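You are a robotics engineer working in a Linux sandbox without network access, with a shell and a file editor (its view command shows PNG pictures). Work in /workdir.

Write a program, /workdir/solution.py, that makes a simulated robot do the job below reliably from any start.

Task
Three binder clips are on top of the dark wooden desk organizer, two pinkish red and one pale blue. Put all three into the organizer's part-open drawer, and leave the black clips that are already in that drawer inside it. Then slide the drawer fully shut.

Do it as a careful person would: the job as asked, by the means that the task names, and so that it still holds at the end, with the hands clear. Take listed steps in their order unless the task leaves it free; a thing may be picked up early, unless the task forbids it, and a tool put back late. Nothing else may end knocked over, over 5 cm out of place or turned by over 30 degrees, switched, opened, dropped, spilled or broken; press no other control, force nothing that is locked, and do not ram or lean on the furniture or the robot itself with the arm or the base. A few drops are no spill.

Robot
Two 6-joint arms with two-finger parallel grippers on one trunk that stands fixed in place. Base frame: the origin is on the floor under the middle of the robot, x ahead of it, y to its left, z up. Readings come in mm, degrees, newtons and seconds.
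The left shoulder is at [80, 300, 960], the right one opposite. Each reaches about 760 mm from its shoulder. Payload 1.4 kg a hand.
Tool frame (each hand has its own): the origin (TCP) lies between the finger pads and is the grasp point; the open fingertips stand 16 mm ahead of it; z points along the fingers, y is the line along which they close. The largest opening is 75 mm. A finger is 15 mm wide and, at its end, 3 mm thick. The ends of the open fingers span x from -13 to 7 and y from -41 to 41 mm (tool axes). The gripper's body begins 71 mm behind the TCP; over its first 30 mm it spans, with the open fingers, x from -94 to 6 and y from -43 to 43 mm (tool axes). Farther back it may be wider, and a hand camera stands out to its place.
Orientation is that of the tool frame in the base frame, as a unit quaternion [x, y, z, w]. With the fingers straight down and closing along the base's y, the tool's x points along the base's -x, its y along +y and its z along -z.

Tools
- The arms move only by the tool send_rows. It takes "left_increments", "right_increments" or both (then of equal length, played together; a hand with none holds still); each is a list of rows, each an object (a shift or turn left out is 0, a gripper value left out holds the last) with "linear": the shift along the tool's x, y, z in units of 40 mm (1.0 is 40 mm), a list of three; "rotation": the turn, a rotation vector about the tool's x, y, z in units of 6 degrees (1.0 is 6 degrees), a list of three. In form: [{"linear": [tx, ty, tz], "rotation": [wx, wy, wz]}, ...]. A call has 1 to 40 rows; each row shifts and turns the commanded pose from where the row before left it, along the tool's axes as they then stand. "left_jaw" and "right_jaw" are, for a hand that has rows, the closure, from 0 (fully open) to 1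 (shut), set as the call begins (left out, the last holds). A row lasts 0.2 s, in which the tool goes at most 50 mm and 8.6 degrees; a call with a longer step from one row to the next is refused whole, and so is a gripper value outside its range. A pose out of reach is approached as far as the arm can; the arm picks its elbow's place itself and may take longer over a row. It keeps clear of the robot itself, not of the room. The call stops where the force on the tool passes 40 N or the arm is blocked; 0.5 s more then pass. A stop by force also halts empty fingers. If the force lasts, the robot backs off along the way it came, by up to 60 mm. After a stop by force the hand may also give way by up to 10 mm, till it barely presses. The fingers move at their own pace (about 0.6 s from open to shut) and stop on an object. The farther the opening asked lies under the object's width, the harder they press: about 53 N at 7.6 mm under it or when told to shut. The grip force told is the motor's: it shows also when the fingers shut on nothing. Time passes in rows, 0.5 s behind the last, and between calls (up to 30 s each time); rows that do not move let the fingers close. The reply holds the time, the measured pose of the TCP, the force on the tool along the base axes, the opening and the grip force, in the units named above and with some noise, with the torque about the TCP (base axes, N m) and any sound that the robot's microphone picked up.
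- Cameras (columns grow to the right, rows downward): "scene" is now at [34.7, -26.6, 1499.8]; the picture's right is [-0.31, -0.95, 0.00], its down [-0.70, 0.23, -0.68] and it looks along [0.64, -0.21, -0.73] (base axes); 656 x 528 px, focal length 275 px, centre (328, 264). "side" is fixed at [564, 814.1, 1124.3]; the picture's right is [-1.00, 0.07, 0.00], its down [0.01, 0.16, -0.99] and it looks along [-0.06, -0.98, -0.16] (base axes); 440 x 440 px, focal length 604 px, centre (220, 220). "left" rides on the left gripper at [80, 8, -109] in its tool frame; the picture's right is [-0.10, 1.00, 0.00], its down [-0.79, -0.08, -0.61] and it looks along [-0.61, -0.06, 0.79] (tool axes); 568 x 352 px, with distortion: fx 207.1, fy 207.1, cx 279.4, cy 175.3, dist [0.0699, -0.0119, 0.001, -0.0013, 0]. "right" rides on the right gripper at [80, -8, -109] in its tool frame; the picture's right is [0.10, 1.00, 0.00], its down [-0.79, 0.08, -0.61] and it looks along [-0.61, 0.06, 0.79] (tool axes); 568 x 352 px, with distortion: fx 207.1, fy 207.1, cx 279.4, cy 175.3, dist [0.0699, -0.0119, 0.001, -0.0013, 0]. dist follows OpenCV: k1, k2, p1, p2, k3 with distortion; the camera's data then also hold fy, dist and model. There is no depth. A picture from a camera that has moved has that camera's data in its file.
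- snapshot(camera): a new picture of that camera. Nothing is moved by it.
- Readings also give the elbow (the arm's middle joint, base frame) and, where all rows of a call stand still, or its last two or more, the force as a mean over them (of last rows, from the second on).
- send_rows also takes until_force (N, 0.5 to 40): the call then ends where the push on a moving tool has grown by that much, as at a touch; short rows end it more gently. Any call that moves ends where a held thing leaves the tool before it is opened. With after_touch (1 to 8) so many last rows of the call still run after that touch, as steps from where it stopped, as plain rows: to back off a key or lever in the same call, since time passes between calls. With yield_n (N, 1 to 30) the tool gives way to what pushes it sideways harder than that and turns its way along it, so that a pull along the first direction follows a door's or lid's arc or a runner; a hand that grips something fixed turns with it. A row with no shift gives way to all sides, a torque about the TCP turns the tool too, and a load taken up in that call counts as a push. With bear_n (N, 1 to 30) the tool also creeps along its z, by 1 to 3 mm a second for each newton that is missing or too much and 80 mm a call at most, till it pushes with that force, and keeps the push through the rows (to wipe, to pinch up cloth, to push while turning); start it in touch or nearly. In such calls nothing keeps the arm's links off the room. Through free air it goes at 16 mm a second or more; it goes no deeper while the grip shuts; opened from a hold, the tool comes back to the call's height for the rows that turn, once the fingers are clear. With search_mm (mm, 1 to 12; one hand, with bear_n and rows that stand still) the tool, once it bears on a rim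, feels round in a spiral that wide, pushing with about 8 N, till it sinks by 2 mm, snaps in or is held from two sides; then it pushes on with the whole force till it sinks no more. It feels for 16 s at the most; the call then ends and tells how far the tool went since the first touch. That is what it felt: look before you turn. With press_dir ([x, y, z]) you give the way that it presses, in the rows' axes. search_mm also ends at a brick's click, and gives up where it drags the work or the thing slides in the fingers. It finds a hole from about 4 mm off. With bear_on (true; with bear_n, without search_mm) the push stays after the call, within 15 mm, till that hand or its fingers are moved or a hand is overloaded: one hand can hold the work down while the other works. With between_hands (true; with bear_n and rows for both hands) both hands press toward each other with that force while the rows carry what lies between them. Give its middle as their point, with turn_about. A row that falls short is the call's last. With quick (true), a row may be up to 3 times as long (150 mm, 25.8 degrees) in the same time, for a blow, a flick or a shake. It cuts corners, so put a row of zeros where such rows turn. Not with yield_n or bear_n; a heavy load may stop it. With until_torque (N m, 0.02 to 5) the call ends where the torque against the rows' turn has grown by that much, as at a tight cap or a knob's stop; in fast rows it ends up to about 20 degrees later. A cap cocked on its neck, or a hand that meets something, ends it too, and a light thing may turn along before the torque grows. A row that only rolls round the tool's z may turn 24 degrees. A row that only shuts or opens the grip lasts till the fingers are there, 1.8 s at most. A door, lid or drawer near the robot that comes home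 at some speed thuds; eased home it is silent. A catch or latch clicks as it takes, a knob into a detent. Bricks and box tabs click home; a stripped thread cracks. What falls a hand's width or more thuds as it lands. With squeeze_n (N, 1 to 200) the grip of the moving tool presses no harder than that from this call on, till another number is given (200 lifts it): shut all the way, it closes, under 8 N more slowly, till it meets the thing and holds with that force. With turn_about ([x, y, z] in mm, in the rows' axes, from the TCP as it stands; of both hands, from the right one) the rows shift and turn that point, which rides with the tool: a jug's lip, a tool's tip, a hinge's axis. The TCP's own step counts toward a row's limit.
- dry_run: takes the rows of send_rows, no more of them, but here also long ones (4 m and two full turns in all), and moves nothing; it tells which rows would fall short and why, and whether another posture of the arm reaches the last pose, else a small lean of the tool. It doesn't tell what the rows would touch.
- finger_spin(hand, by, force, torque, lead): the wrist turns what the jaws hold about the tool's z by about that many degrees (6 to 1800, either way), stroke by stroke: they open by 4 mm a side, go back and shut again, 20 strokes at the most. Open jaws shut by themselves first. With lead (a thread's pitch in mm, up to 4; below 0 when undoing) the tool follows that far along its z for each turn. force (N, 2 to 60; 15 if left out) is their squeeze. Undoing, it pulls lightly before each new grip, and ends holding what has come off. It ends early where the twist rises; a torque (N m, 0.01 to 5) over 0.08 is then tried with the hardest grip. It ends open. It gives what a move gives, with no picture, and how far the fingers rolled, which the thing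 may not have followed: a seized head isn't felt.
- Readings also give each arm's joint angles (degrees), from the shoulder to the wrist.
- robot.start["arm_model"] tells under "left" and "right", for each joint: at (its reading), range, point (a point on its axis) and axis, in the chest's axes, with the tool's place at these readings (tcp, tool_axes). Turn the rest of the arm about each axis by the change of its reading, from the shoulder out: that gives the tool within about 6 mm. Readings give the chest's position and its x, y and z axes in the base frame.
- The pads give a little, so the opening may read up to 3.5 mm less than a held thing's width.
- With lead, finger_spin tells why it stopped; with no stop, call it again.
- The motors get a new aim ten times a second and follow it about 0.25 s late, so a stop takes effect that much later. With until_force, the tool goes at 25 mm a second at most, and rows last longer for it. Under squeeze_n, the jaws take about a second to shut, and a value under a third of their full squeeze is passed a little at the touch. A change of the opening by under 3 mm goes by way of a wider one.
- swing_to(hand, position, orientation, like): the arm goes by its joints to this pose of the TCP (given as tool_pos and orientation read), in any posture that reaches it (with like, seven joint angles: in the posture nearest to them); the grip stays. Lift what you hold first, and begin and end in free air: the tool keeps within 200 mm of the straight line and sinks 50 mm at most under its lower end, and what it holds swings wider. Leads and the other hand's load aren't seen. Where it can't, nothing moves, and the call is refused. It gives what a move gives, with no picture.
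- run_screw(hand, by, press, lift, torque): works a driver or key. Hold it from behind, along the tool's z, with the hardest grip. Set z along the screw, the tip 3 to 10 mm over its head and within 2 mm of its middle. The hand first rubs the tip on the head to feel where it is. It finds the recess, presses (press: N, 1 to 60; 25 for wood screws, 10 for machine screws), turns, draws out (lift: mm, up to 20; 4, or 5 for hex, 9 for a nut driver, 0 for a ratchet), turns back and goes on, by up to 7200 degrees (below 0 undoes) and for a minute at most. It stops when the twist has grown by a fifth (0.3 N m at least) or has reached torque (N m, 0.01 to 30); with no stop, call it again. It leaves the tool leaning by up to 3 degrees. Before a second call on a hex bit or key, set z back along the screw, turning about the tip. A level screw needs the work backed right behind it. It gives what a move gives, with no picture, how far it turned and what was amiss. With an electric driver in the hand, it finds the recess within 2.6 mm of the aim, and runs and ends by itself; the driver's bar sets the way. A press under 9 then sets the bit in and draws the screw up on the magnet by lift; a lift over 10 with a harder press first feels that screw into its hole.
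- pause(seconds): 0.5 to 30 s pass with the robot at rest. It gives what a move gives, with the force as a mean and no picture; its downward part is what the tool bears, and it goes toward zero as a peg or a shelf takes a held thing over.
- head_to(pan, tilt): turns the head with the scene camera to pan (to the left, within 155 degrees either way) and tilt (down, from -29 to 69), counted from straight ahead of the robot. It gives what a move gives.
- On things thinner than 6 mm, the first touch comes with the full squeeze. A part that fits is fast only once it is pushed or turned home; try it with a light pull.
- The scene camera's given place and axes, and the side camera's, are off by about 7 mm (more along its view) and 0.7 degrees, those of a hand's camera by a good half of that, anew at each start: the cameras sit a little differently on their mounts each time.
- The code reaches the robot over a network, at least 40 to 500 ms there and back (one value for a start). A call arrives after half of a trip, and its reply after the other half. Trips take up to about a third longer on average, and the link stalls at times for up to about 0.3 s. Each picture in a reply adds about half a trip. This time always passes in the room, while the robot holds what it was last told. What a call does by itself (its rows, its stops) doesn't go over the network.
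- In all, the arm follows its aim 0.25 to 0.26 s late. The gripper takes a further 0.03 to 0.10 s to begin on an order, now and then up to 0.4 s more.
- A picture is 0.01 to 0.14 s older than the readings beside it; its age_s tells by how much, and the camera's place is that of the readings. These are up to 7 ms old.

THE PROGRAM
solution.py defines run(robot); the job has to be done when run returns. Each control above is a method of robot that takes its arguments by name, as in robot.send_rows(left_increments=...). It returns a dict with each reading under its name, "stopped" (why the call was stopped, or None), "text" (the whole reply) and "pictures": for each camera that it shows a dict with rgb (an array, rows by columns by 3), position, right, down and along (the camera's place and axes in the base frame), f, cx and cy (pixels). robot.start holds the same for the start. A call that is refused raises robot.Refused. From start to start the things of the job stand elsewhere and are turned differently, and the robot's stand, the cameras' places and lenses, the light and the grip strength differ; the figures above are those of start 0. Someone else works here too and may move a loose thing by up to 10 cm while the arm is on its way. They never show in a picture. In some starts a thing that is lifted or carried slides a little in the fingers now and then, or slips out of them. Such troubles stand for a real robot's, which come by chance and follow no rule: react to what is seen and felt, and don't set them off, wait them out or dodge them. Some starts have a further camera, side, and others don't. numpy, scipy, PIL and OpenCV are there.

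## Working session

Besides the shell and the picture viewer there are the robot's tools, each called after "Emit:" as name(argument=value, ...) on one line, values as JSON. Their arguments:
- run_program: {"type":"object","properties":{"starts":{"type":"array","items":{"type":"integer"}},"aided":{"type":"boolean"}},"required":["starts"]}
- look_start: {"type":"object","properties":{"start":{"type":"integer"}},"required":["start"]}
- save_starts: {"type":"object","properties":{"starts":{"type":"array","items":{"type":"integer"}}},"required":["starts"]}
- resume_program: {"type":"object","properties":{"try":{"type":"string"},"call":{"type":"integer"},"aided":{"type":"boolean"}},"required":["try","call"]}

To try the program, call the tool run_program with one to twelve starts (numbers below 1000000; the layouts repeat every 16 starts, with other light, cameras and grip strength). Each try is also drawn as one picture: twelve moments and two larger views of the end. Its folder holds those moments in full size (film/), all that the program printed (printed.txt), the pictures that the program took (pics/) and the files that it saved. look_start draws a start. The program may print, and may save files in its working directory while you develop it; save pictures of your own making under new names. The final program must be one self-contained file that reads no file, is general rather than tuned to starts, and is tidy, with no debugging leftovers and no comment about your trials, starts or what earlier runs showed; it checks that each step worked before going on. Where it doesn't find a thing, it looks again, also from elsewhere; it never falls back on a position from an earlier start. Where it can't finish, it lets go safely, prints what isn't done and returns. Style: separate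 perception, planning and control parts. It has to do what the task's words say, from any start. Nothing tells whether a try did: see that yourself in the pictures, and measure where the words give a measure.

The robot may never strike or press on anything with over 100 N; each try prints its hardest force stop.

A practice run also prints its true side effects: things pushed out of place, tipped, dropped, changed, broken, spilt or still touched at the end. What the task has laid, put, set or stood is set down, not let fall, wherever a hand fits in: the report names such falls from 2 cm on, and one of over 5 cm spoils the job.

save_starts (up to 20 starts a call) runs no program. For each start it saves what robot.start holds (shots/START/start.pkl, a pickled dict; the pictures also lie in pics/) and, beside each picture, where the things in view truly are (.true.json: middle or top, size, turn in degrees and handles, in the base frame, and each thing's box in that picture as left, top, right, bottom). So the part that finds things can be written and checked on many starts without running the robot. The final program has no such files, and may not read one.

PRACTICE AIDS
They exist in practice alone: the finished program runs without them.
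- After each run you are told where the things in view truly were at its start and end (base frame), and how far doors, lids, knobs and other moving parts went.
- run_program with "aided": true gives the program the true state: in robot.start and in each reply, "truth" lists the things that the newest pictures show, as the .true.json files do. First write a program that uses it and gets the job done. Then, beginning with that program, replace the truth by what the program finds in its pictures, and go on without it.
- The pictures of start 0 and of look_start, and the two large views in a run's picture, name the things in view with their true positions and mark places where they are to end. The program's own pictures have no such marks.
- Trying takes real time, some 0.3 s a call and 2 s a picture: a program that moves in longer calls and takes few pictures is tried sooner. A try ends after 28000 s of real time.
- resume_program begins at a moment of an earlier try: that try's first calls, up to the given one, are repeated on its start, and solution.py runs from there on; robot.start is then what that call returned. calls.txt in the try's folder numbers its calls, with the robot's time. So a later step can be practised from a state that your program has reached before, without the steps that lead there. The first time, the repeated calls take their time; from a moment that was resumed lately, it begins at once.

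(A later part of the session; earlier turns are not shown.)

Emit:
run_program(starts=[1000,1001,1002,1003,1004,1005,1006,1007,1008,1009,1010,1011])

```text
start 1000: the program ran to its end; ended at 381 s after 89 calls; force stops 0; side effects: none; picture: runs/027_start1000/film.png
truly, at the start (base frame, mm): binder clip middle [626.0, 115.0, 858.0], turned 26.0 degrees; clip drawer top [568.0, -221.0, 766.0], turned -92.0 degrees; binder clip middle [667.0, 21.0, 858.0], turned -74.0 degrees; binder clip middle [585.0, 34.0, 858.0], turned -85.0 degrees; clip drawer middle [539.0, -220.0, 782.0], slid to 80.0 (shut 0.0, open 110.0); glasses case lid middle [607.0, -177.0, 870.0], turned to -0.0 degrees (shut 0.0, open 100.0); glasses case middle [607.0, -177.0, 850.0], turned -88.0 degrees; binder clip middle [563.0, -131.0, 784.0], turned -90.0 degrees; binder clip middle [560.0, -251.0, 784.0], turned -10.0 degrees; binder clip middle [582.0, -191.0, 784.0], turned -50.0 degrees; binder clip middle [579.0, -311.0, 784.0], turned 30.0 degrees
truly, at the end (base frame, mm): binder clip middle [616.0, -293.0, 784.0], turned -3.0 degrees; binder clip middle [598.0, -160.0, 784.0], turned -95.0 degrees; binder clip middle [615.0, -211.0, 784.0], turned -89.0 degrees; clip drawer middle [619.0, -222.0, 782.0], slid to 0.0 (shut 0.0, open 110.0); glasses case lid middle [607.0, -177.0, 870.0], turned to -0.0 degrees (shut 0.0, open 100.0); glasses case middle [607.0, -177.0, 850.0], turned -88.0 degrees; staple remover middle [641.0, -507.0, 800.0], turned -160.0 degrees
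truly, parts that move: clip drawer slides from 0 (shut) to 110 (open) mm: 80 at the start, -0 to 80 on the way, 0 at the end; glasses case lid turns from 0 (shut) to 100 (open) degrees: -0 at the start, -0 to -0 on the way, -0 at the end; stamp drawer slides from 0 (shut) to 110 (open) mm: 0 at the start, 0 to 0 on the way, 0 at the end; writing board slides from 0 (shut) to 300 (open) mm: 0 at the start, 0 to 0 on the way, 0 at the end
Done: the three clips are in the drawer and it is shut.

start 1001: the program ran to its end; ended at 370 s after 91 calls; force stops 0; side effects: none; picture: runs/027_start1001/film.png
truly, at the start (base frame, mm): binder clip middle [718.0, 168.0, 858.0], turned -109.0 degrees; clip drawer top [568.0, -171.0, 766.0], turned -92.0 degrees; binder clip middle [705.0, 80.0, 858.0], turned -49.0 degrees; binder clip middle [623.0, 13.0, 858.0], turned 121.0 degrees; clip drawer middle [539.0, -170.0, 782.0], slid to 80.0 (shut 0.0, open 110.0); glasses case lid middle [607.0, -127.0, 870.0], turned to -0.0 degrees (shut 0.0, open 100.0); binder clip middle [563.0, -81.0, 784.0], turned -90.0 degrees; glasses case middle [607.0, -127.0, 850.0], turned -88.0 degrees; binder clip middle [560.0, -201.0, 784.0], turned -10.0 degrees; binder clip middle [582.0, -141.0, 784.0], turned -50.0 degrees; binder clip middle [579.0, -261.0, 784.0], turned 30.0 degrees; stamp drawer middle [627.0, 128.0, 782.0], slid to 0.0 (shut 0.0, open 110.0)
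truly, at the end (base frame, mm): binder clip middle [604.0, -72.0, 784.0], turned -87.0 degrees; clip drawer top [648.0, -173.0, 766.0], turned -92.0 degrees; binder clip middle [625.0, -125.0, 784.0], turned -9.0 degrees; binder clip middle [610.0, -270.0, 784.0], turned 86.0 degrees; clip drawer middle [619.0, -172.0, 782.0], slid to 0.0 (shut 0.0, open 110.0); staple remover middle [641.0, -457.0, 800.0], turned -160.0 degrees
truly, parts that move: clip drawer slides from 0 (shut) to 110 (open) mm: 80 at the start, 0 to 80 on the way, 0 at the end; glasses case lid turns from 0 (shut) to 100 (open) degrees: -0 at the start, -0 to -0 on the way, -0 at the end; stamp drawer slides from 0 (shut) to 110 (open) mm: 0 at the start, 0 to 0 on the way, 0 at the end; berry box wall-side flap turns from -88 (shut) to 175 (open) degrees: 22 at the start, 22 to 22 on the way, 22 at the end; writing board slides from 0 (shut) to 300 (open) mm: 0 at the start, 0 to 0 on the way, 0 at the end
Done: the three clips are in the drawer and it is shut.

start 1002: the program ran to its end; ended at 537 s after 126 calls; force stops 0; side effects: none; picture: runs/027_start1002/film.png
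truly, at the start (base frame, mm): binder clip middle [718.0, 227.0, 858.0], turned -158.0 degrees; clip drawer top [568.0, -171.0, 766.0], turned -92.0 degrees; binder clip middle [648.0, 231.0, 858.0], turned 178.0 degrees; binder clip middle [695.0, 84.0, 858.0], turned -28.0 degrees; clip drawer middle [539.0, -170.0, 782.0], slid to 80.0 (shut 0.0, open 110.0); glasses case lid middle [607.0, -127.0, 870.0], turned to -0.0 degrees (shut 0.0, open 100.0); binder clip middle [563.0, -81.0, 784.0], turned -90.0 degrees; glasses case middle [607.0, -127.0, 850.0], turned -88.0 degrees; binder clip middle [560.0, -201.0, 784.0], turned -10.0 degrees; binder clip middle [582.0, -141.0, 784.0], turned -50.0 degrees; binder clip middle [579.0, -261.0, 784.0], turned 30.0 degrees
truly, at the end (base frame, mm): binder clip middle [623.0, -166.0, 784.0], turned 175.0 degrees; binder clip middle [617.0, -269.0, 784.0], turned 87.0 degrees; binder clip middle [620.0, -118.0, 784.0], turned -19.0 degrees; clip drawer middle [619.0, -172.0, 782.0], slid to 0.0 (shut 0.0, open 110.0); staple remover middle [641.0, -457.0, 800.0], turned -160.0 degrees; glasses case lid middle [607.0, -127.0, 870.0], turned to -0.0 degrees (shut 0.0, open 100.0)
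truly, parts that move: clip drawer slides from 0 (shut) to 110 (open) mm: 80 at the start, -0 to 80 on the way, 0 at the end; glasses case lid turns from 0 (shut) to 100 (open) degrees: -0 at the start, -0 to -0 on the way, -0 at the end; stamp drawer slides from 0 (shut) to 110 (open) mm: 0 at the start, 0 to 0 on the way, 0 at the end; berry box wall-side flap turns from -88 (shut) to 175 (open) degrees: 22 at the start, 22 to 22 on the way, 22 at the end; writing board slides from 0 (shut) to 300 (open) mm: 0 at the start, 0 to 0 on the way, 0 at the end; berry box rear flap turns from -88 (shut) to 175 (open) degrees: -0 at the start, -0 to -0 on the way, -0 at the end
Done: the three clips are in the drawer and it is shut.

start 1003: the program ran to its end; ended at 381 s after 98 calls; force stops 0; side effects: none; picture: runs/027_start1003/film.png
truly, at the start (base frame, mm): binder clip middle [708.0, 230.0, 858.0], turned 92.0 degrees; clip drawer top [568.0, -121.0, 766.0], turned -92.0 degrees; binder clip middle [667.0, 281.0, 858.0], turned -95.0 degrees; binder clip middle [672.0, 124.0, 858.0], turned -47.0 degrees; clip drawer middle [539.0, -120.0, 782.0], slid to 80.0 (shut 0.0, open 110.0); binder clip middle [579.0, -211.0, 784.0], turned 30.0 degrees; binder clip middle [560.0, -151.0, 784.0], turned -10.0 degrees; staple remover middle [641.0, -407.0, 800.0], turned -160.0 degrees; binder clip middle [582.0, -91.0, 784.0], turned -50.0 degrees; composition book middle [665.0, -375.0, 770.0], turned -91.0 degrees; glasses case lid middle [607.0, -77.0, 870.0], turned to -0.0 degrees (shut 0.0, open 100.0); spiral notebook middle [660.0, -392.0, 756.0], turned -88.0 degrees; glasses case middle [607.0, -77.0, 850.0], turned -88.0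 degrees; binder clip middle [563.0, -31.0, 784.0], turned -90.0 degrees; pen middle [731.0, -358.0, 849.0], turned -107.0 degrees; pencil middle [736.0, -325.0, 853.0], turned -83.0 degrees
truly, at the end (base frame, mm): binder clip middle [618.0, -114.0, 784.0], turned 67.0 degrees; clip drawer top [648.0, -123.0, 766.0], turned -91.0 degrees; binder clip middle [605.0, -24.0, 784.0], turned -92.0 degrees; binder clip middle [616.0, -73.0, 784.0], turned -7.0 degrees; clip drawer middle [619.0, -122.0, 782.0], slid to 0.0 (shut 0.0, open 110.0); staple remover middle [641.0, -407.0, 800.0], turned -160.0 degrees
truly, parts that move: clip drawer slides from 0 (shut) to 110 (open) mm: 80 at the start, -0 to 80 on the way, 0 at the end; glasses case lid turns from 0 (shut) to 100 (open) degrees: -0 at the start, -0 to -0 on the way, -0 at the end; stamp drawer slides from 0 (shut) to 110 (open) mm: 0 at the start, 0 to 0 on the way, 0 at the end; berry box wall-side flap turns from -88 (shut) to 175 (open) degrees: 22 at the start, 22 to 22 on the way, 22 at the end; berry box rear flap turns from -88 (shut) to 175 (open) degrees: -0 at the start, -0 to -0 on the way, -0 at the end; writing board slides from 0 (shut) to 300 (open) mm: 0 at the start, 0 to 0 on the way, 0 at the end
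Trying again: a clip is no longer where it was seen.
Done: the three clips are in the drawer and it is shut.

start 1004: the program ran to its end; ended at 382 s after 90 calls; force stops 0; side effects: none; picture: runs/027_start1004/film.png
truly, at the start (base frame, mm): binder clip middle [578.0, 182.0, 858.0], turned -102.0 degrees; clip drawer top [568.0, -171.0, 766.0], turned -92.0 degrees; binder clip middle [615.0, 74.0, 858.0], turned 77.0 degrees; binder clip middle [608.0, 7.0, 858.0], turned -50.0 degrees; clip drawer middle [539.0, -170.0, 782.0], slid to 80.0 (shut 0.0, open 110.0); glasses case lid middle [607.0, -127.0, 870.0], turned to -0.0 degrees (shut 0.0, open 100.0); binder clip middle [563.0, -81.0, 784.0], turned -90.0 degrees; glasses case middle [607.0, -127.0, 850.0], turned -88.0 degrees; binder clip middle [560.0, -201.0, 784.0], turned -10.0 degrees; binder clip middle [582.0, -141.0, 784.0], turned -50.0 degrees; binder clip middle [579.0, -261.0, 784.0], turned 30.0 degrees; stamp drawer middle [627.0, 128.0, 782.0], slid to 0.0 (shut 0.0, open 110.0)
truly, at the end (base frame, mm): binder clip middle [628.0, -124.0, 784.0], turned -103.0 degrees; binder clip middle [609.0, -75.0, 784.0], turned 80.0 degrees; binder clip middle [617.0, -262.0, 784.0], turned -92.0 degrees; clip drawer middle [619.0, -172.0, 782.0], slid to 0.0 (shut 0.0, open 110.0); staple remover middle [641.0, -457.0, 800.0], turned -160.0 degrees; glasses case lid middle [607.0, -127.0, 870.0], turned to -0.0 degrees (shut 0.0, open 100.0)
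truly, parts that move: clip drawer slides from 0 (shut) to 110 (open) mm: 80 at the start, -0 to 80 on the way, 0 at the end; glasses case lid turns from 0 (shut) to 100 (open) degrees: -0 at the start, -0 to -0 on the way, -0 at the end; stamp drawer slides from 0 (shut) to 110 (open) mm: 0 at the start, 0 to 0 on the way, 0 at the end; writing board slides from 0 (shut) to 300 (open) mm: 0 at the start, 0 to 0 on the way, 0 at the end
Done: the three clips are in the drawer and it is shut.

start 1005: the program ran to its end; ended at 397 s after 93 calls; force stops 0; side effects: none; picture: runs/027_start1005/film.png
truly, at the start (base frame, mm): binder clip middle [692.0, 118.0, 858.0], turned -163.0 degrees; clip drawer top [568.0, -171.0, 766.0], turned -92.0 degrees; binder clip middle [591.0, 107.0, 858.0], turned -147.0 degrees; binder clip middle [665.0, 56.0, 858.0], turned 2.0 degrees; clip drawer middle [539.0, -170.0, 782.0], slid to 80.0 (shut 0.0, open 110.0); glasses case lid middle [607.0, -127.0, 870.0], turned to -0.0 degrees (shut 0.0, open 100.0); glasses case middle [607.0, -127.0, 850.0], turned -88.0 degrees; binder clip middle [560.0, -201.0, 784.0], turned -10.0 degrees; binder clip middle [563.0, -81.0, 784.0], turned -90.0 degrees; binder clip middle [582.0, -141.0, 784.0], turned -50.0 degrees; binder clip middle [579.0, -261.0, 784.0], turned 30.0 degrees
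truly, at the end (base frame, mm): binder clip middle [615.0, -121.0, 784.0], turned 166.0 degrees; clip drawer top [648.0, -173.0, 766.0], turned -92.0 degrees; binder clip middle [612.0, -248.0, 784.0], turned -180.0 degrees; binder clip middle [620.0, -159.0, 784.0], turned -2.0 degrees; clip drawer middle [619.0, -172.0, 782.0], slid to 0.0 (shut 0.0, open 110.0); staple remover middle [641.0, -457.0, 800.0], turned -160.0 degrees; glasses case lid middle [607.0, -127.0, 870.0], turned to -0.0 degrees (shut 0.0, open 100.0)
truly, parts that move: clip drawer slides from 0 (shut) to 110 (open) mm: 80 at the start, -0 to 80 on the way, 0 at the end; glasses case lid turns from 0 (shut) to 100 (open) degrees: -0 at the start, -0 to -0 on the way, -0 at the end; stamp drawer slides from 0 (shut) to 110 (open) mm: 0 at the start, 0 to 0 on the way, 0 at the end; writing board slides from 0 (shut) to 300 (open) mm: 0 at the start, 0 to 0 on the way, 0 at the end
Done: the three clips are in the drawer and it is shut.

start 1006: the program ran to its end; ended at 393 s after 90 calls; force stops 0; side effects: none; picture: runs/027_start1006/film.png
truly, at the start (base frame, mm): binder clip middle [659.0, 269.0, 858.0], turned 80.0 degrees; clip drawer top [618.0, -121.0, 766.0], turned -92.0 degrees; binder clip middle [635.0, 180.0, 858.0], turned -107.0 degrees; binder clip middle [651.0, 70.0, 858.0], turned -2.0 degrees; clip drawer middle [589.0, -120.0, 782.0], slid to 80.0 (shut 0.0, open 110.0); glasses case lid middle [657.0, -77.0, 870.0], turned to -0.0 degrees (shut 0.0, open 100.0); binder clip middle [610.0, -151.0, 784.0], turned -10.0 degrees
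truly, at the end (base frame, mm): binder clip middle [665.0, -23.0, 784.0], turned 89.0 degrees; clip drawer top [698.0, -123.0, 766.0], turned -92.0 degrees; binder clip middle [675.0, -72.0, 784.0], turned -107.0 degrees; binder clip middle [657.0, -196.0, 784.0], turned 5.0 degrees; clip drawer middle [669.0, -122.0, 782.0], slid to 0.0 (shut 0.0, open 110.0)
truly, parts that move: clip drawer slides from 0 (shut) to 110 (open) mm: 80 at the start, -0 to 80.9 on the way, 0 at the end; glasses case lid turns from 0 (shut) to 100 (open) degrees: -0 at the start, -0 to -0 on the way, -0 at the end; stamp drawer slides from 0 (shut) to 110 (open) mm: 0 at the start, 0 to 0 on the way, 0 at the end; writing board slides from 0 (shut) to 300 (open) mm: 0 at the start, 0 to 0 on the way, 0 at the end; berry box wall-side flap turns from -88 (shut) to 175 (open) degrees: 22 at the start, 22 to 22 on the way, 22 at the end
Done: the three clips are in the drawer and it is shut.

start 1007: the program ran to its end; ended at 355 s after 86 calls; force stops 0; side effects: none; picture: runs/027_start1007/film.png
truly, at the start (base frame, mm): binder clip middle [716.0, 254.0, 858.0], turned 35.0 degrees; clip drawer top [568.0, -121.0, 766.0], turned -92.0 degrees; binder clip middle [590.0, 62.0, 858.0], turned 99.0 degrees; binder clip middle [687.0, 159.0, 858.0], turned 109.0 degrees; clip drawer middle [539.0, -120.0, 782.0], slid to 80.0 (shut 0.0, open 110.0); glasses case lid middle [607.0, -77.0, 870.0], turned to -0.0 degrees (shut 0.0, open 100.0); binder clip middle [560.0, -151.0, 784.0], turned -10.0 degrees; glasses case middle [607.0, -77.0, 850.0], turned -88.0 degrees; binder clip middle [563.0, -31.0, 784.0], turned -90.0 degrees; binder clip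 middle [582.0, -91.0, 784.0], turned -50.0 degrees; binder clip middle [579.0, -211.0, 784.0], turned 30.0 degrees
truly, at the end (base frame, mm): binder clip middle [607.0, -21.0, 784.0], turned 86.0 degrees; clip drawer top [648.0, -123.0, 766.0], turned -91.0 degrees; binder clip middle [601.0, -219.0, 784.0], turned 95.0 degrees; binder clip middle [618.0, -83.0, 784.0], turned 85.0 degrees; clip drawer middle [619.0, -122.0, 782.0], slid to 0.0 (shut 0.0, open 110.0); staple remover middle [641.0, -407.0, 800.0], turned -160.0 degrees
truly, parts that move: clip drawer slides from 0 (shut) to 110 (open) mm: 80 at the start, -0 to 80 on the way, 0 at the end; glasses case lid turns from 0 (shut) to 100 (open) degrees: -0 at the start, -0 to -0 on the way, -0 at the end; stamp drawer slides from 0 (shut) to 110 (open) mm: 0 at the start, 0 to 0 on the way, 0 at the end; writing board slides from 0 (shut) to 300 (open) mm: 0 at the start, 0 to 0 on the way, 0 at the end; berry box wall-side flap turns from -88 (shut) to 175 (open) degrees: 22 at the start, 22 to 22 on the way, 22 at the end; berry box rear flap turns from -88 (shut) to 175 (open) degrees: -0 at the start, -0 to -0 on the way, -0 at the end
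Done: the three clips are in the drawer and it is shut.

start 1008: the program ran to its end; ended at 437 s after 107 calls; force stops 0; side effects: none; picture: runs/027_start1008/film.png
truly, at the start (base frame, mm): binder clip middle [618.0, 109.0, 858.0], turned -2.0 degrees; clip drawer top [568.0, -171.0, 766.0], turned -92.0 degrees; binder clip middle [673.0, 59.0, 858.0], turned -47.0 degrees; binder clip middle [587.0, 21.0, 858.0], turned -131.0 degrees; clip drawer middle [539.0, -170.0, 782.0], slid to 80.0 (shut 0.0, open 110.0); glasses case lid middle [607.0, -127.0, 870.0], turned to -0.0 degrees (shut 0.0, open 100.0); binder clip middle [560.0, -201.0, 784.0], turned -10.0 degrees; glasses case middle [607.0, -127.0, 850.0], turned -88.0 degrees; binder clip middle [563.0, -81.0, 784.0], turned -90.0 degrees; binder clip middle [582.0, -141.0, 784.0], turned -50.0 degrees; binder clip middle [579.0, -261.0, 784.0], turned 30.0 degrees
truly, at the end (base frame, mm): binder clip middle [629.0, -114.0, 784.0], turned -6.0 degrees; binder clip middle [614.0, -159.0, 784.0], turned -3.0 degrees; binder clip middle [612.0, -250.0, 784.0], turned 179.0 degrees; clip drawer middle [619.0, -172.0, 782.0], slid to 0.0 (shut 0.0, open 110.0); staple remover middle [641.0, -457.0, 800.0], turned -160.0 degrees
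truly, parts that move: clip drawer slides from 0 (shut) to 110 (open) mm: 80 at the start, -0 to 80 on the way, 0 at the end; glasses case lid turns from 0 (shut) to 100 (open) degrees: -0 at the start, -0 to -0 on the way, -0 at the end; stamp drawer slides from 0 (shut) to 110 (open) mm: 0 at the start, 0 to 0 on the way, 0 at the end; writing board slides from 0 (shut) to 300 (open) mm: 0 at the start, 0 to 0 on the way, 0 at the end
Done: the three clips are in the drawer and it is shut.

start 1009: the program ran to its end; ended at 460 s after 108 calls; force stops 0; side effects: none; picture: runs/027_start1009/film.png
truly, at the start (base frame, mm): binder clip middle [665.0, 184.0, 858.0], turned -140.0 degrees; clip drawer top [568.0, -221.0, 766.0], turned -92.0 degrees; binder clip middle [638.0, -48.0, 858.0], turned -140.0 degrees; binder clip middle [585.0, 52.0, 858.0], turned 166.0 degrees; clip drawer middle [539.0, -220.0, 782.0], slid to 80.0 (shut 0.0, open 110.0); glasses case lid middle [607.0, -177.0, 870.0], turned to -0.0 degrees (shut 0.0, open 100.0); binder clip middle [563.0, -131.0, 784.0], turned -90.0 degrees; glasses case middle [607.0, -177.0, 850.0], turned -88.0 degrees; binder clip middle [560.0, -251.0, 784.0], turned -10.0 degrees; binder clip middle [582.0, -191.0, 784.0], turned -50.0 degrees
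truly, at the end (base frame, mm): binder clip middle [618.0, -209.0, 784.0], turned 178.0 degrees; binder clip middle [609.0, -171.0, 784.0], turned -171.0 degrees; binder clip middle [602.0, -312.0, 784.0], turned 91.0 degrees; clip drawer middle [619.0, -222.0, 782.0], slid to 0.0 (shut 0.0, open 110.0); glasses case lid middle [607.0, -177.0, 870.0], turned to -0.0 degrees (shut 0.0, open 100.0); glasses case middle [607.0, -177.0, 850.0], turned -88.0 degrees; staple remover middle [641.0, -507.0, 800.0], turned -160.0 degrees
truly, parts that move: clip drawer slides from 0 (shut) to 110 (open) mm: 80 at the start, -0 to 80 on the way, 0 at the end; glasses case lid turns from 0 (shut) to 100 (open) degrees: -0 at the start, -0 to -0 on the way, -0 at the end; stamp drawer slides from 0 (shut) to 110 (open) mm: 0 at the start, 0 to 0 on the way, 0 at the end; berry box wall-side flap turns from -88 (shut) to 175 (open) degrees: 22 at the start, 22 to 22 on the way, 22 at the end; berry box rear flap turns from -88 (shut) to 175 (open) degrees: -0 at the start, -0 to -0 on the way, -0 at the end; writing board slides from 0 (shut) to 300 (open) mm: 0 at the start, 0 to 0 on the way, 0 at the end
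Done: the three clips are in the drawer and it is shut.

start 1010: the program ran to its end; ended at 373 s after 94 calls; force stops 0; side effects: none; picture: runs/027_start1010/film.png
truly, at the start (base frame, mm): binder clip middle [698.0, 284.0, 858.0], turned -138.0 degrees; clip drawer top [568.0, -121.0, 766.0], turned -92.0 degrees; binder clip middle [618.0, 220.0, 858.0], turned 175.0 degrees; binder clip middle [681.0, 151.0, 858.0], turned 37.0 degrees; clip drawer middle [539.0, -120.0, 782.0], slid to 80.0 (shut 0.0, open 110.0); binder clip middle [579.0, -211.0, 784.0], turned 30.0 degrees; binder clip middle [560.0, -151.0, 784.0], turned -10.0 degrees; staple remover middle [641.0, -407.0, 800.0], turned -160.0 degrees; binder clip middle [582.0, -91.0, 784.0], turned -50.0 degrees; composition book middle [665.0, -375.0, 770.0], turned -91.0 degrees; glasses case lid middle [607.0, -77.0, 870.0], turned to -0.0 degrees (shut 0.0, open 100.0); spiral notebook middle [660.0, -392.0, 756.0], turned -88.0 degrees; glasses case middle [607.0, -77.0, 850.0], turned -88.0 degrees; binder clip middle [563.0, -31.0, 784.0], turned -90.0 degrees; pen middle [731.0, -358.0, 849.0], turned -107.0 degrees; pencil middle [736.0, -325.0, 853.0], turned -83.0 degrees
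truly, at the end (base frame, mm): binder clip middle [620.0, -107.0, 784.0], turned 173.0 degrees; clip drawer top [648.0, -123.0, 766.0], turned -91.0 degrees; binder clip middle [625.0, -72.0, 784.0], turned 173.0 degrees; binder clip middle [600.0, -31.0, 784.0], turned 86.0 degrees; clip drawer middle [619.0, -122.0, 782.0], slid to 0.0 (shut 0.0, open 110.0); staple remover middle [641.0, -407.0, 800.0], turned -160.0 degrees
truly, parts that move: clip drawer slides from 0 (shut) to 110 (open) mm: 80 at the start, -0 to 80 on the way, 0 at the end; glasses case lid turns from 0 (shut) to 100 (open) degrees: -0 at the start, -0 to -0 on the way, -0 at the end; stamp drawer slides from 0 (shut) to 110 (open) mm: 0 at the start, 0 to 0 on the way, 0 at the end; berry box wall-side flap turns from -88 (shut) to 175 (open) degrees: 22 at the start, 22 to 22 on the way, 22 at the end; writing board slides from 0 (shut) to 300 (open) mm: 0 at the start, 0 to 0 on the way, 0 at the end; berry box rear flap turns from -88 (shut) to 175 (open) degrees: -0 at the start, -0 to -0 on the way, -0 at the end
Trying again: a clip is not where it was seen.
Done: the three clips are in the drawer and it is shut.

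start 1011: the program ran to its end; ended at 367 s after 86 calls; force stops 0; side effects: none; picture: runs/027_start1011/film.png
truly, at the start (base frame, mm): binder clip middle [713.0, 90.0, 858.0], turned -141.0 degrees; clip drawer top [568.0, -171.0, 766.0], turned -92.0 degrees; binder clip middle [633.0, 17.0, 858.0], turned 9.0 degrees; binder clip middle [640.0, 85.0, 858.0], turned -166.0 degrees; clip drawer middle [539.0, -170.0, 782.0], slid to 80.0 (shut 0.0, open 110.0); glasses case lid middle [607.0, -127.0, 870.0], turned to -0.0 degrees (shut 0.0, open 100.0); glasses case middle [607.0, -127.0, 850.0], turned -88.0 degrees; binder clip middle [560.0, -201.0, 784.0], turned -10.0 degrees; binder clip middle [563.0, -81.0, 784.0], turned -90.0 degrees; binder clip middle [582.0, -141.0, 784.0], turned -50.0 degrees; binder clip middle [579.0, -261.0, 784.0], turned 30.0 degrees; stamp drawer middle [627.0, 128.0, 782.0], slid to 0.0 (shut 0.0, open 110.0)
truly, at the end (base frame, mm): binder clip middle [614.0, -75.0, 784.0], turned -92.0 degrees; clip drawer top [648.0, -173.0, 766.0], turned -92.0 degrees; binder clip middle [615.0, -158.0, 784.0], turned -13.0 degrees; binder clip middle [615.0, -249.0, 784.0], turned 176.0 degrees; clip drawer middle [619.0, -172.0, 782.0], slid to 0.0 (shut 0.0, open 110.0); staple remover middle [641.0, -457.0, 800.0], turned -160.0 degrees
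truly, parts that move: clip drawer slides from 0 (shut) to 110 (open) mm: 80 at the start, -0 to 80 on the way, 0 at the end; glasses case lid turns from 0 (shut) to 100 (open) degrees: -0 at the start, -0 to -0 on the way, -0 at the end; stamp drawer slides from 0 (shut) to 110 (open) mm: 0 at the start, 0 to 0 on the way, 0 at the end; writing board slides from 0 (shut) to 300 (open) mm: 0 at the start, 0 to 0 on the way, 0 at the end
Done: the three clips are in the drawer and it is shut.
```

```bash
cd /workdir; cmp solution.py runs/027_start1000/solution.py && echo same-as-run; cat src/*.py | cmp - solution.py && echo same-as-src; grep -n "open(\"\|open('\|pickle\|truth\|Spy" solution.py; grep -n "print(" solution.py; grep -n "#" solution.py | grep -v "====" | cut -c1-150; python3 - <<'E'
import cv2,glob,numpy as np
G=lambda i:np.clip(255*(i/255.)**.6,0,255).astype(np.uint8)
ims=[]
for d in sorted(glob.glob('runs/027_*')):
    fs=sorted(glob.glob(d+'/pics/*_right.png'))
    a=G(cv2.imread(fs[-4]))[0:200,170:480];b=G(cv2.imread(fs[-1]))[50:250,170:390]
    i=np.hstack([a,b]);cv2.putText(i,d[14:],(4,16),0,.55,(0,255,255),2);ims.append(i)
cv2.imwrite('v/a.png',np.vstack([np.hstack(ims[k:k+3]) for k in range(0,12,3)]))
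E
```

```text
same-as-run
same-as-src
1871:                print(f"Trying again: {trouble}.")
1888:                    print(f"While letting go: {trouble}.")
1904:        print(f"Not done, as {trouble}: {job.left_undone()}.")
1906:        print("Done: the three clips are in the drawer and it is shut.")
18:# Geometry
181:# Models: the shapes of the organizer, the clips, the hand and the arm
226:# What stands behind the organizer and at its right end is left alone.
290:# Sections through a finger in the tool's frame: z, far x, near x, thickness.
390:# Perception: fitting the models' outlines to pictures
647:# Perception: where a hand truly is
797:# Perception: the loose things
1138:# Planning
1338:    # Places above the corner where the top and the open drawer meet.
1340:    # The berth given to the glasses case on the way across, where the arm keeps less well to its path.
1484:# Control
1668:# The job
1672:# A hand's viewpoints: place, heading and tilt. The first of each shows much of the organizer.
```

View /workdir/v/a.png

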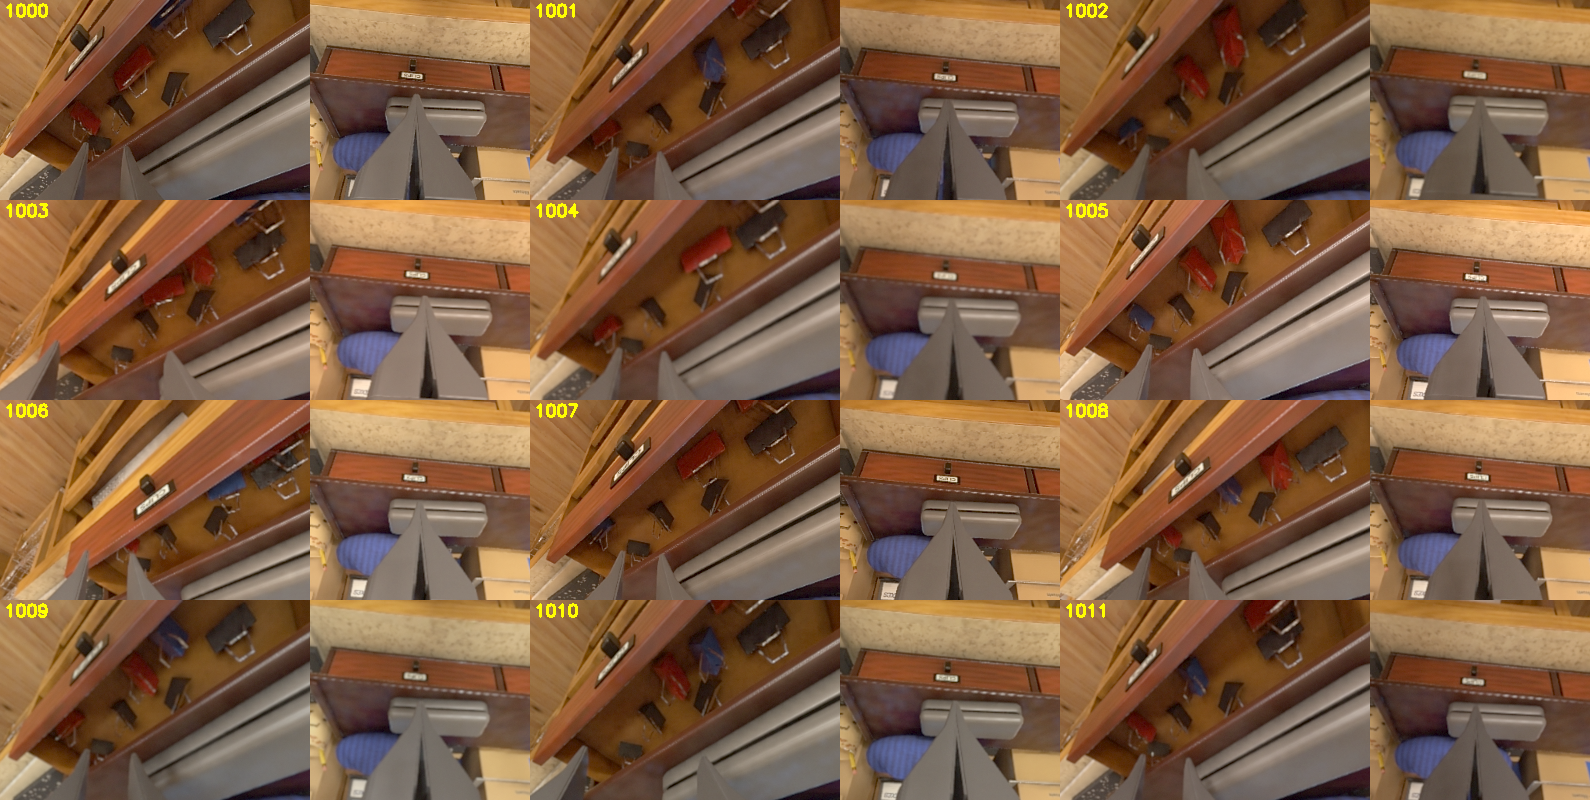

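```bash
cd /workdir; python3 - <<'E'
import cv2,glob,numpy as np
rows=[]
for s in (1003,1010):
    fs=[f for f in sorted(glob.glob(f'runs/027_start{s}/pics/*.png')) if f.endswith(('left.png','right.png')) and '/000_' not in f][2:12]
    ims=[]
    for f in fs:
        i=cv2.resize(cv2.imread(f)[:250,60:508],None,fx=.62,fy=.62,interpolation=cv2.INTER_AREA);i=np.clip(255*(i/255.)**.7,0,255).astype(np.uint8)
        cv2.putText(i,f'{s} '+f.split('/')[-1][:-4],(3,13),0,.45,(0,255,255),1);ims.append(i)
    rows+=[np.hstack(ims[:5]),np.hstack(ims[5:])]
cv2.imwrite('v/a.png',np.vstack(rows))
E
```

```text
(no output)
```

View /workdir/v/a.png

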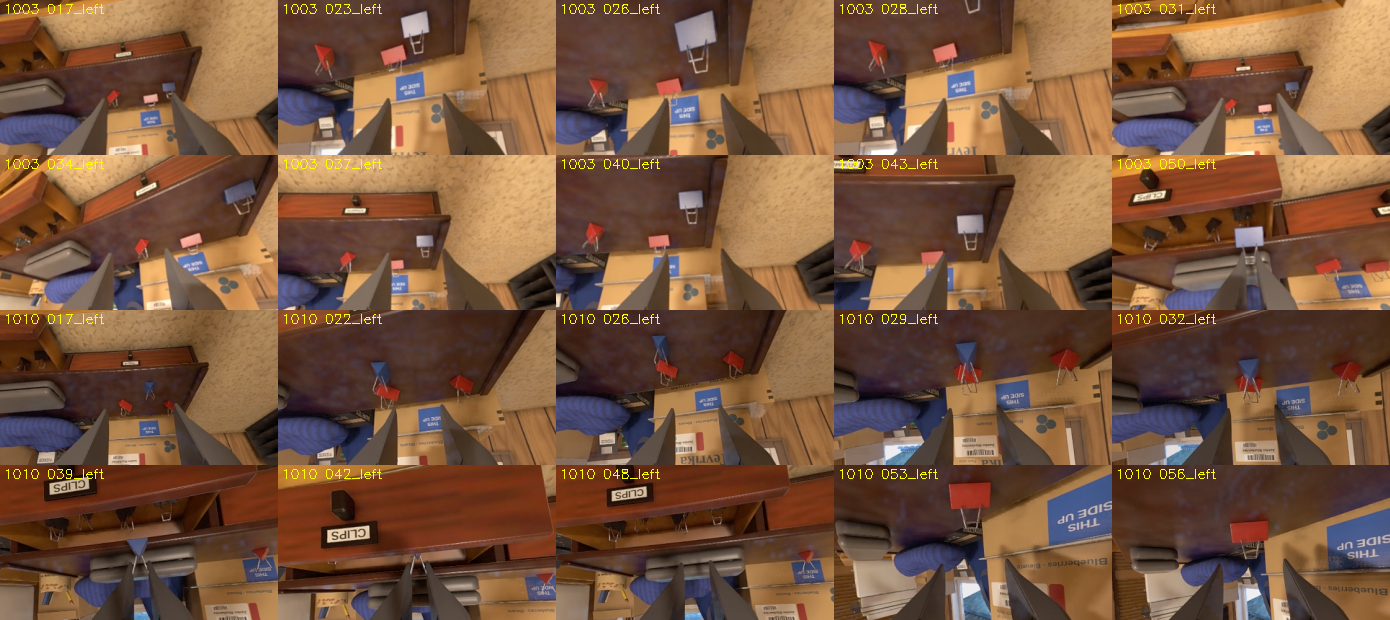

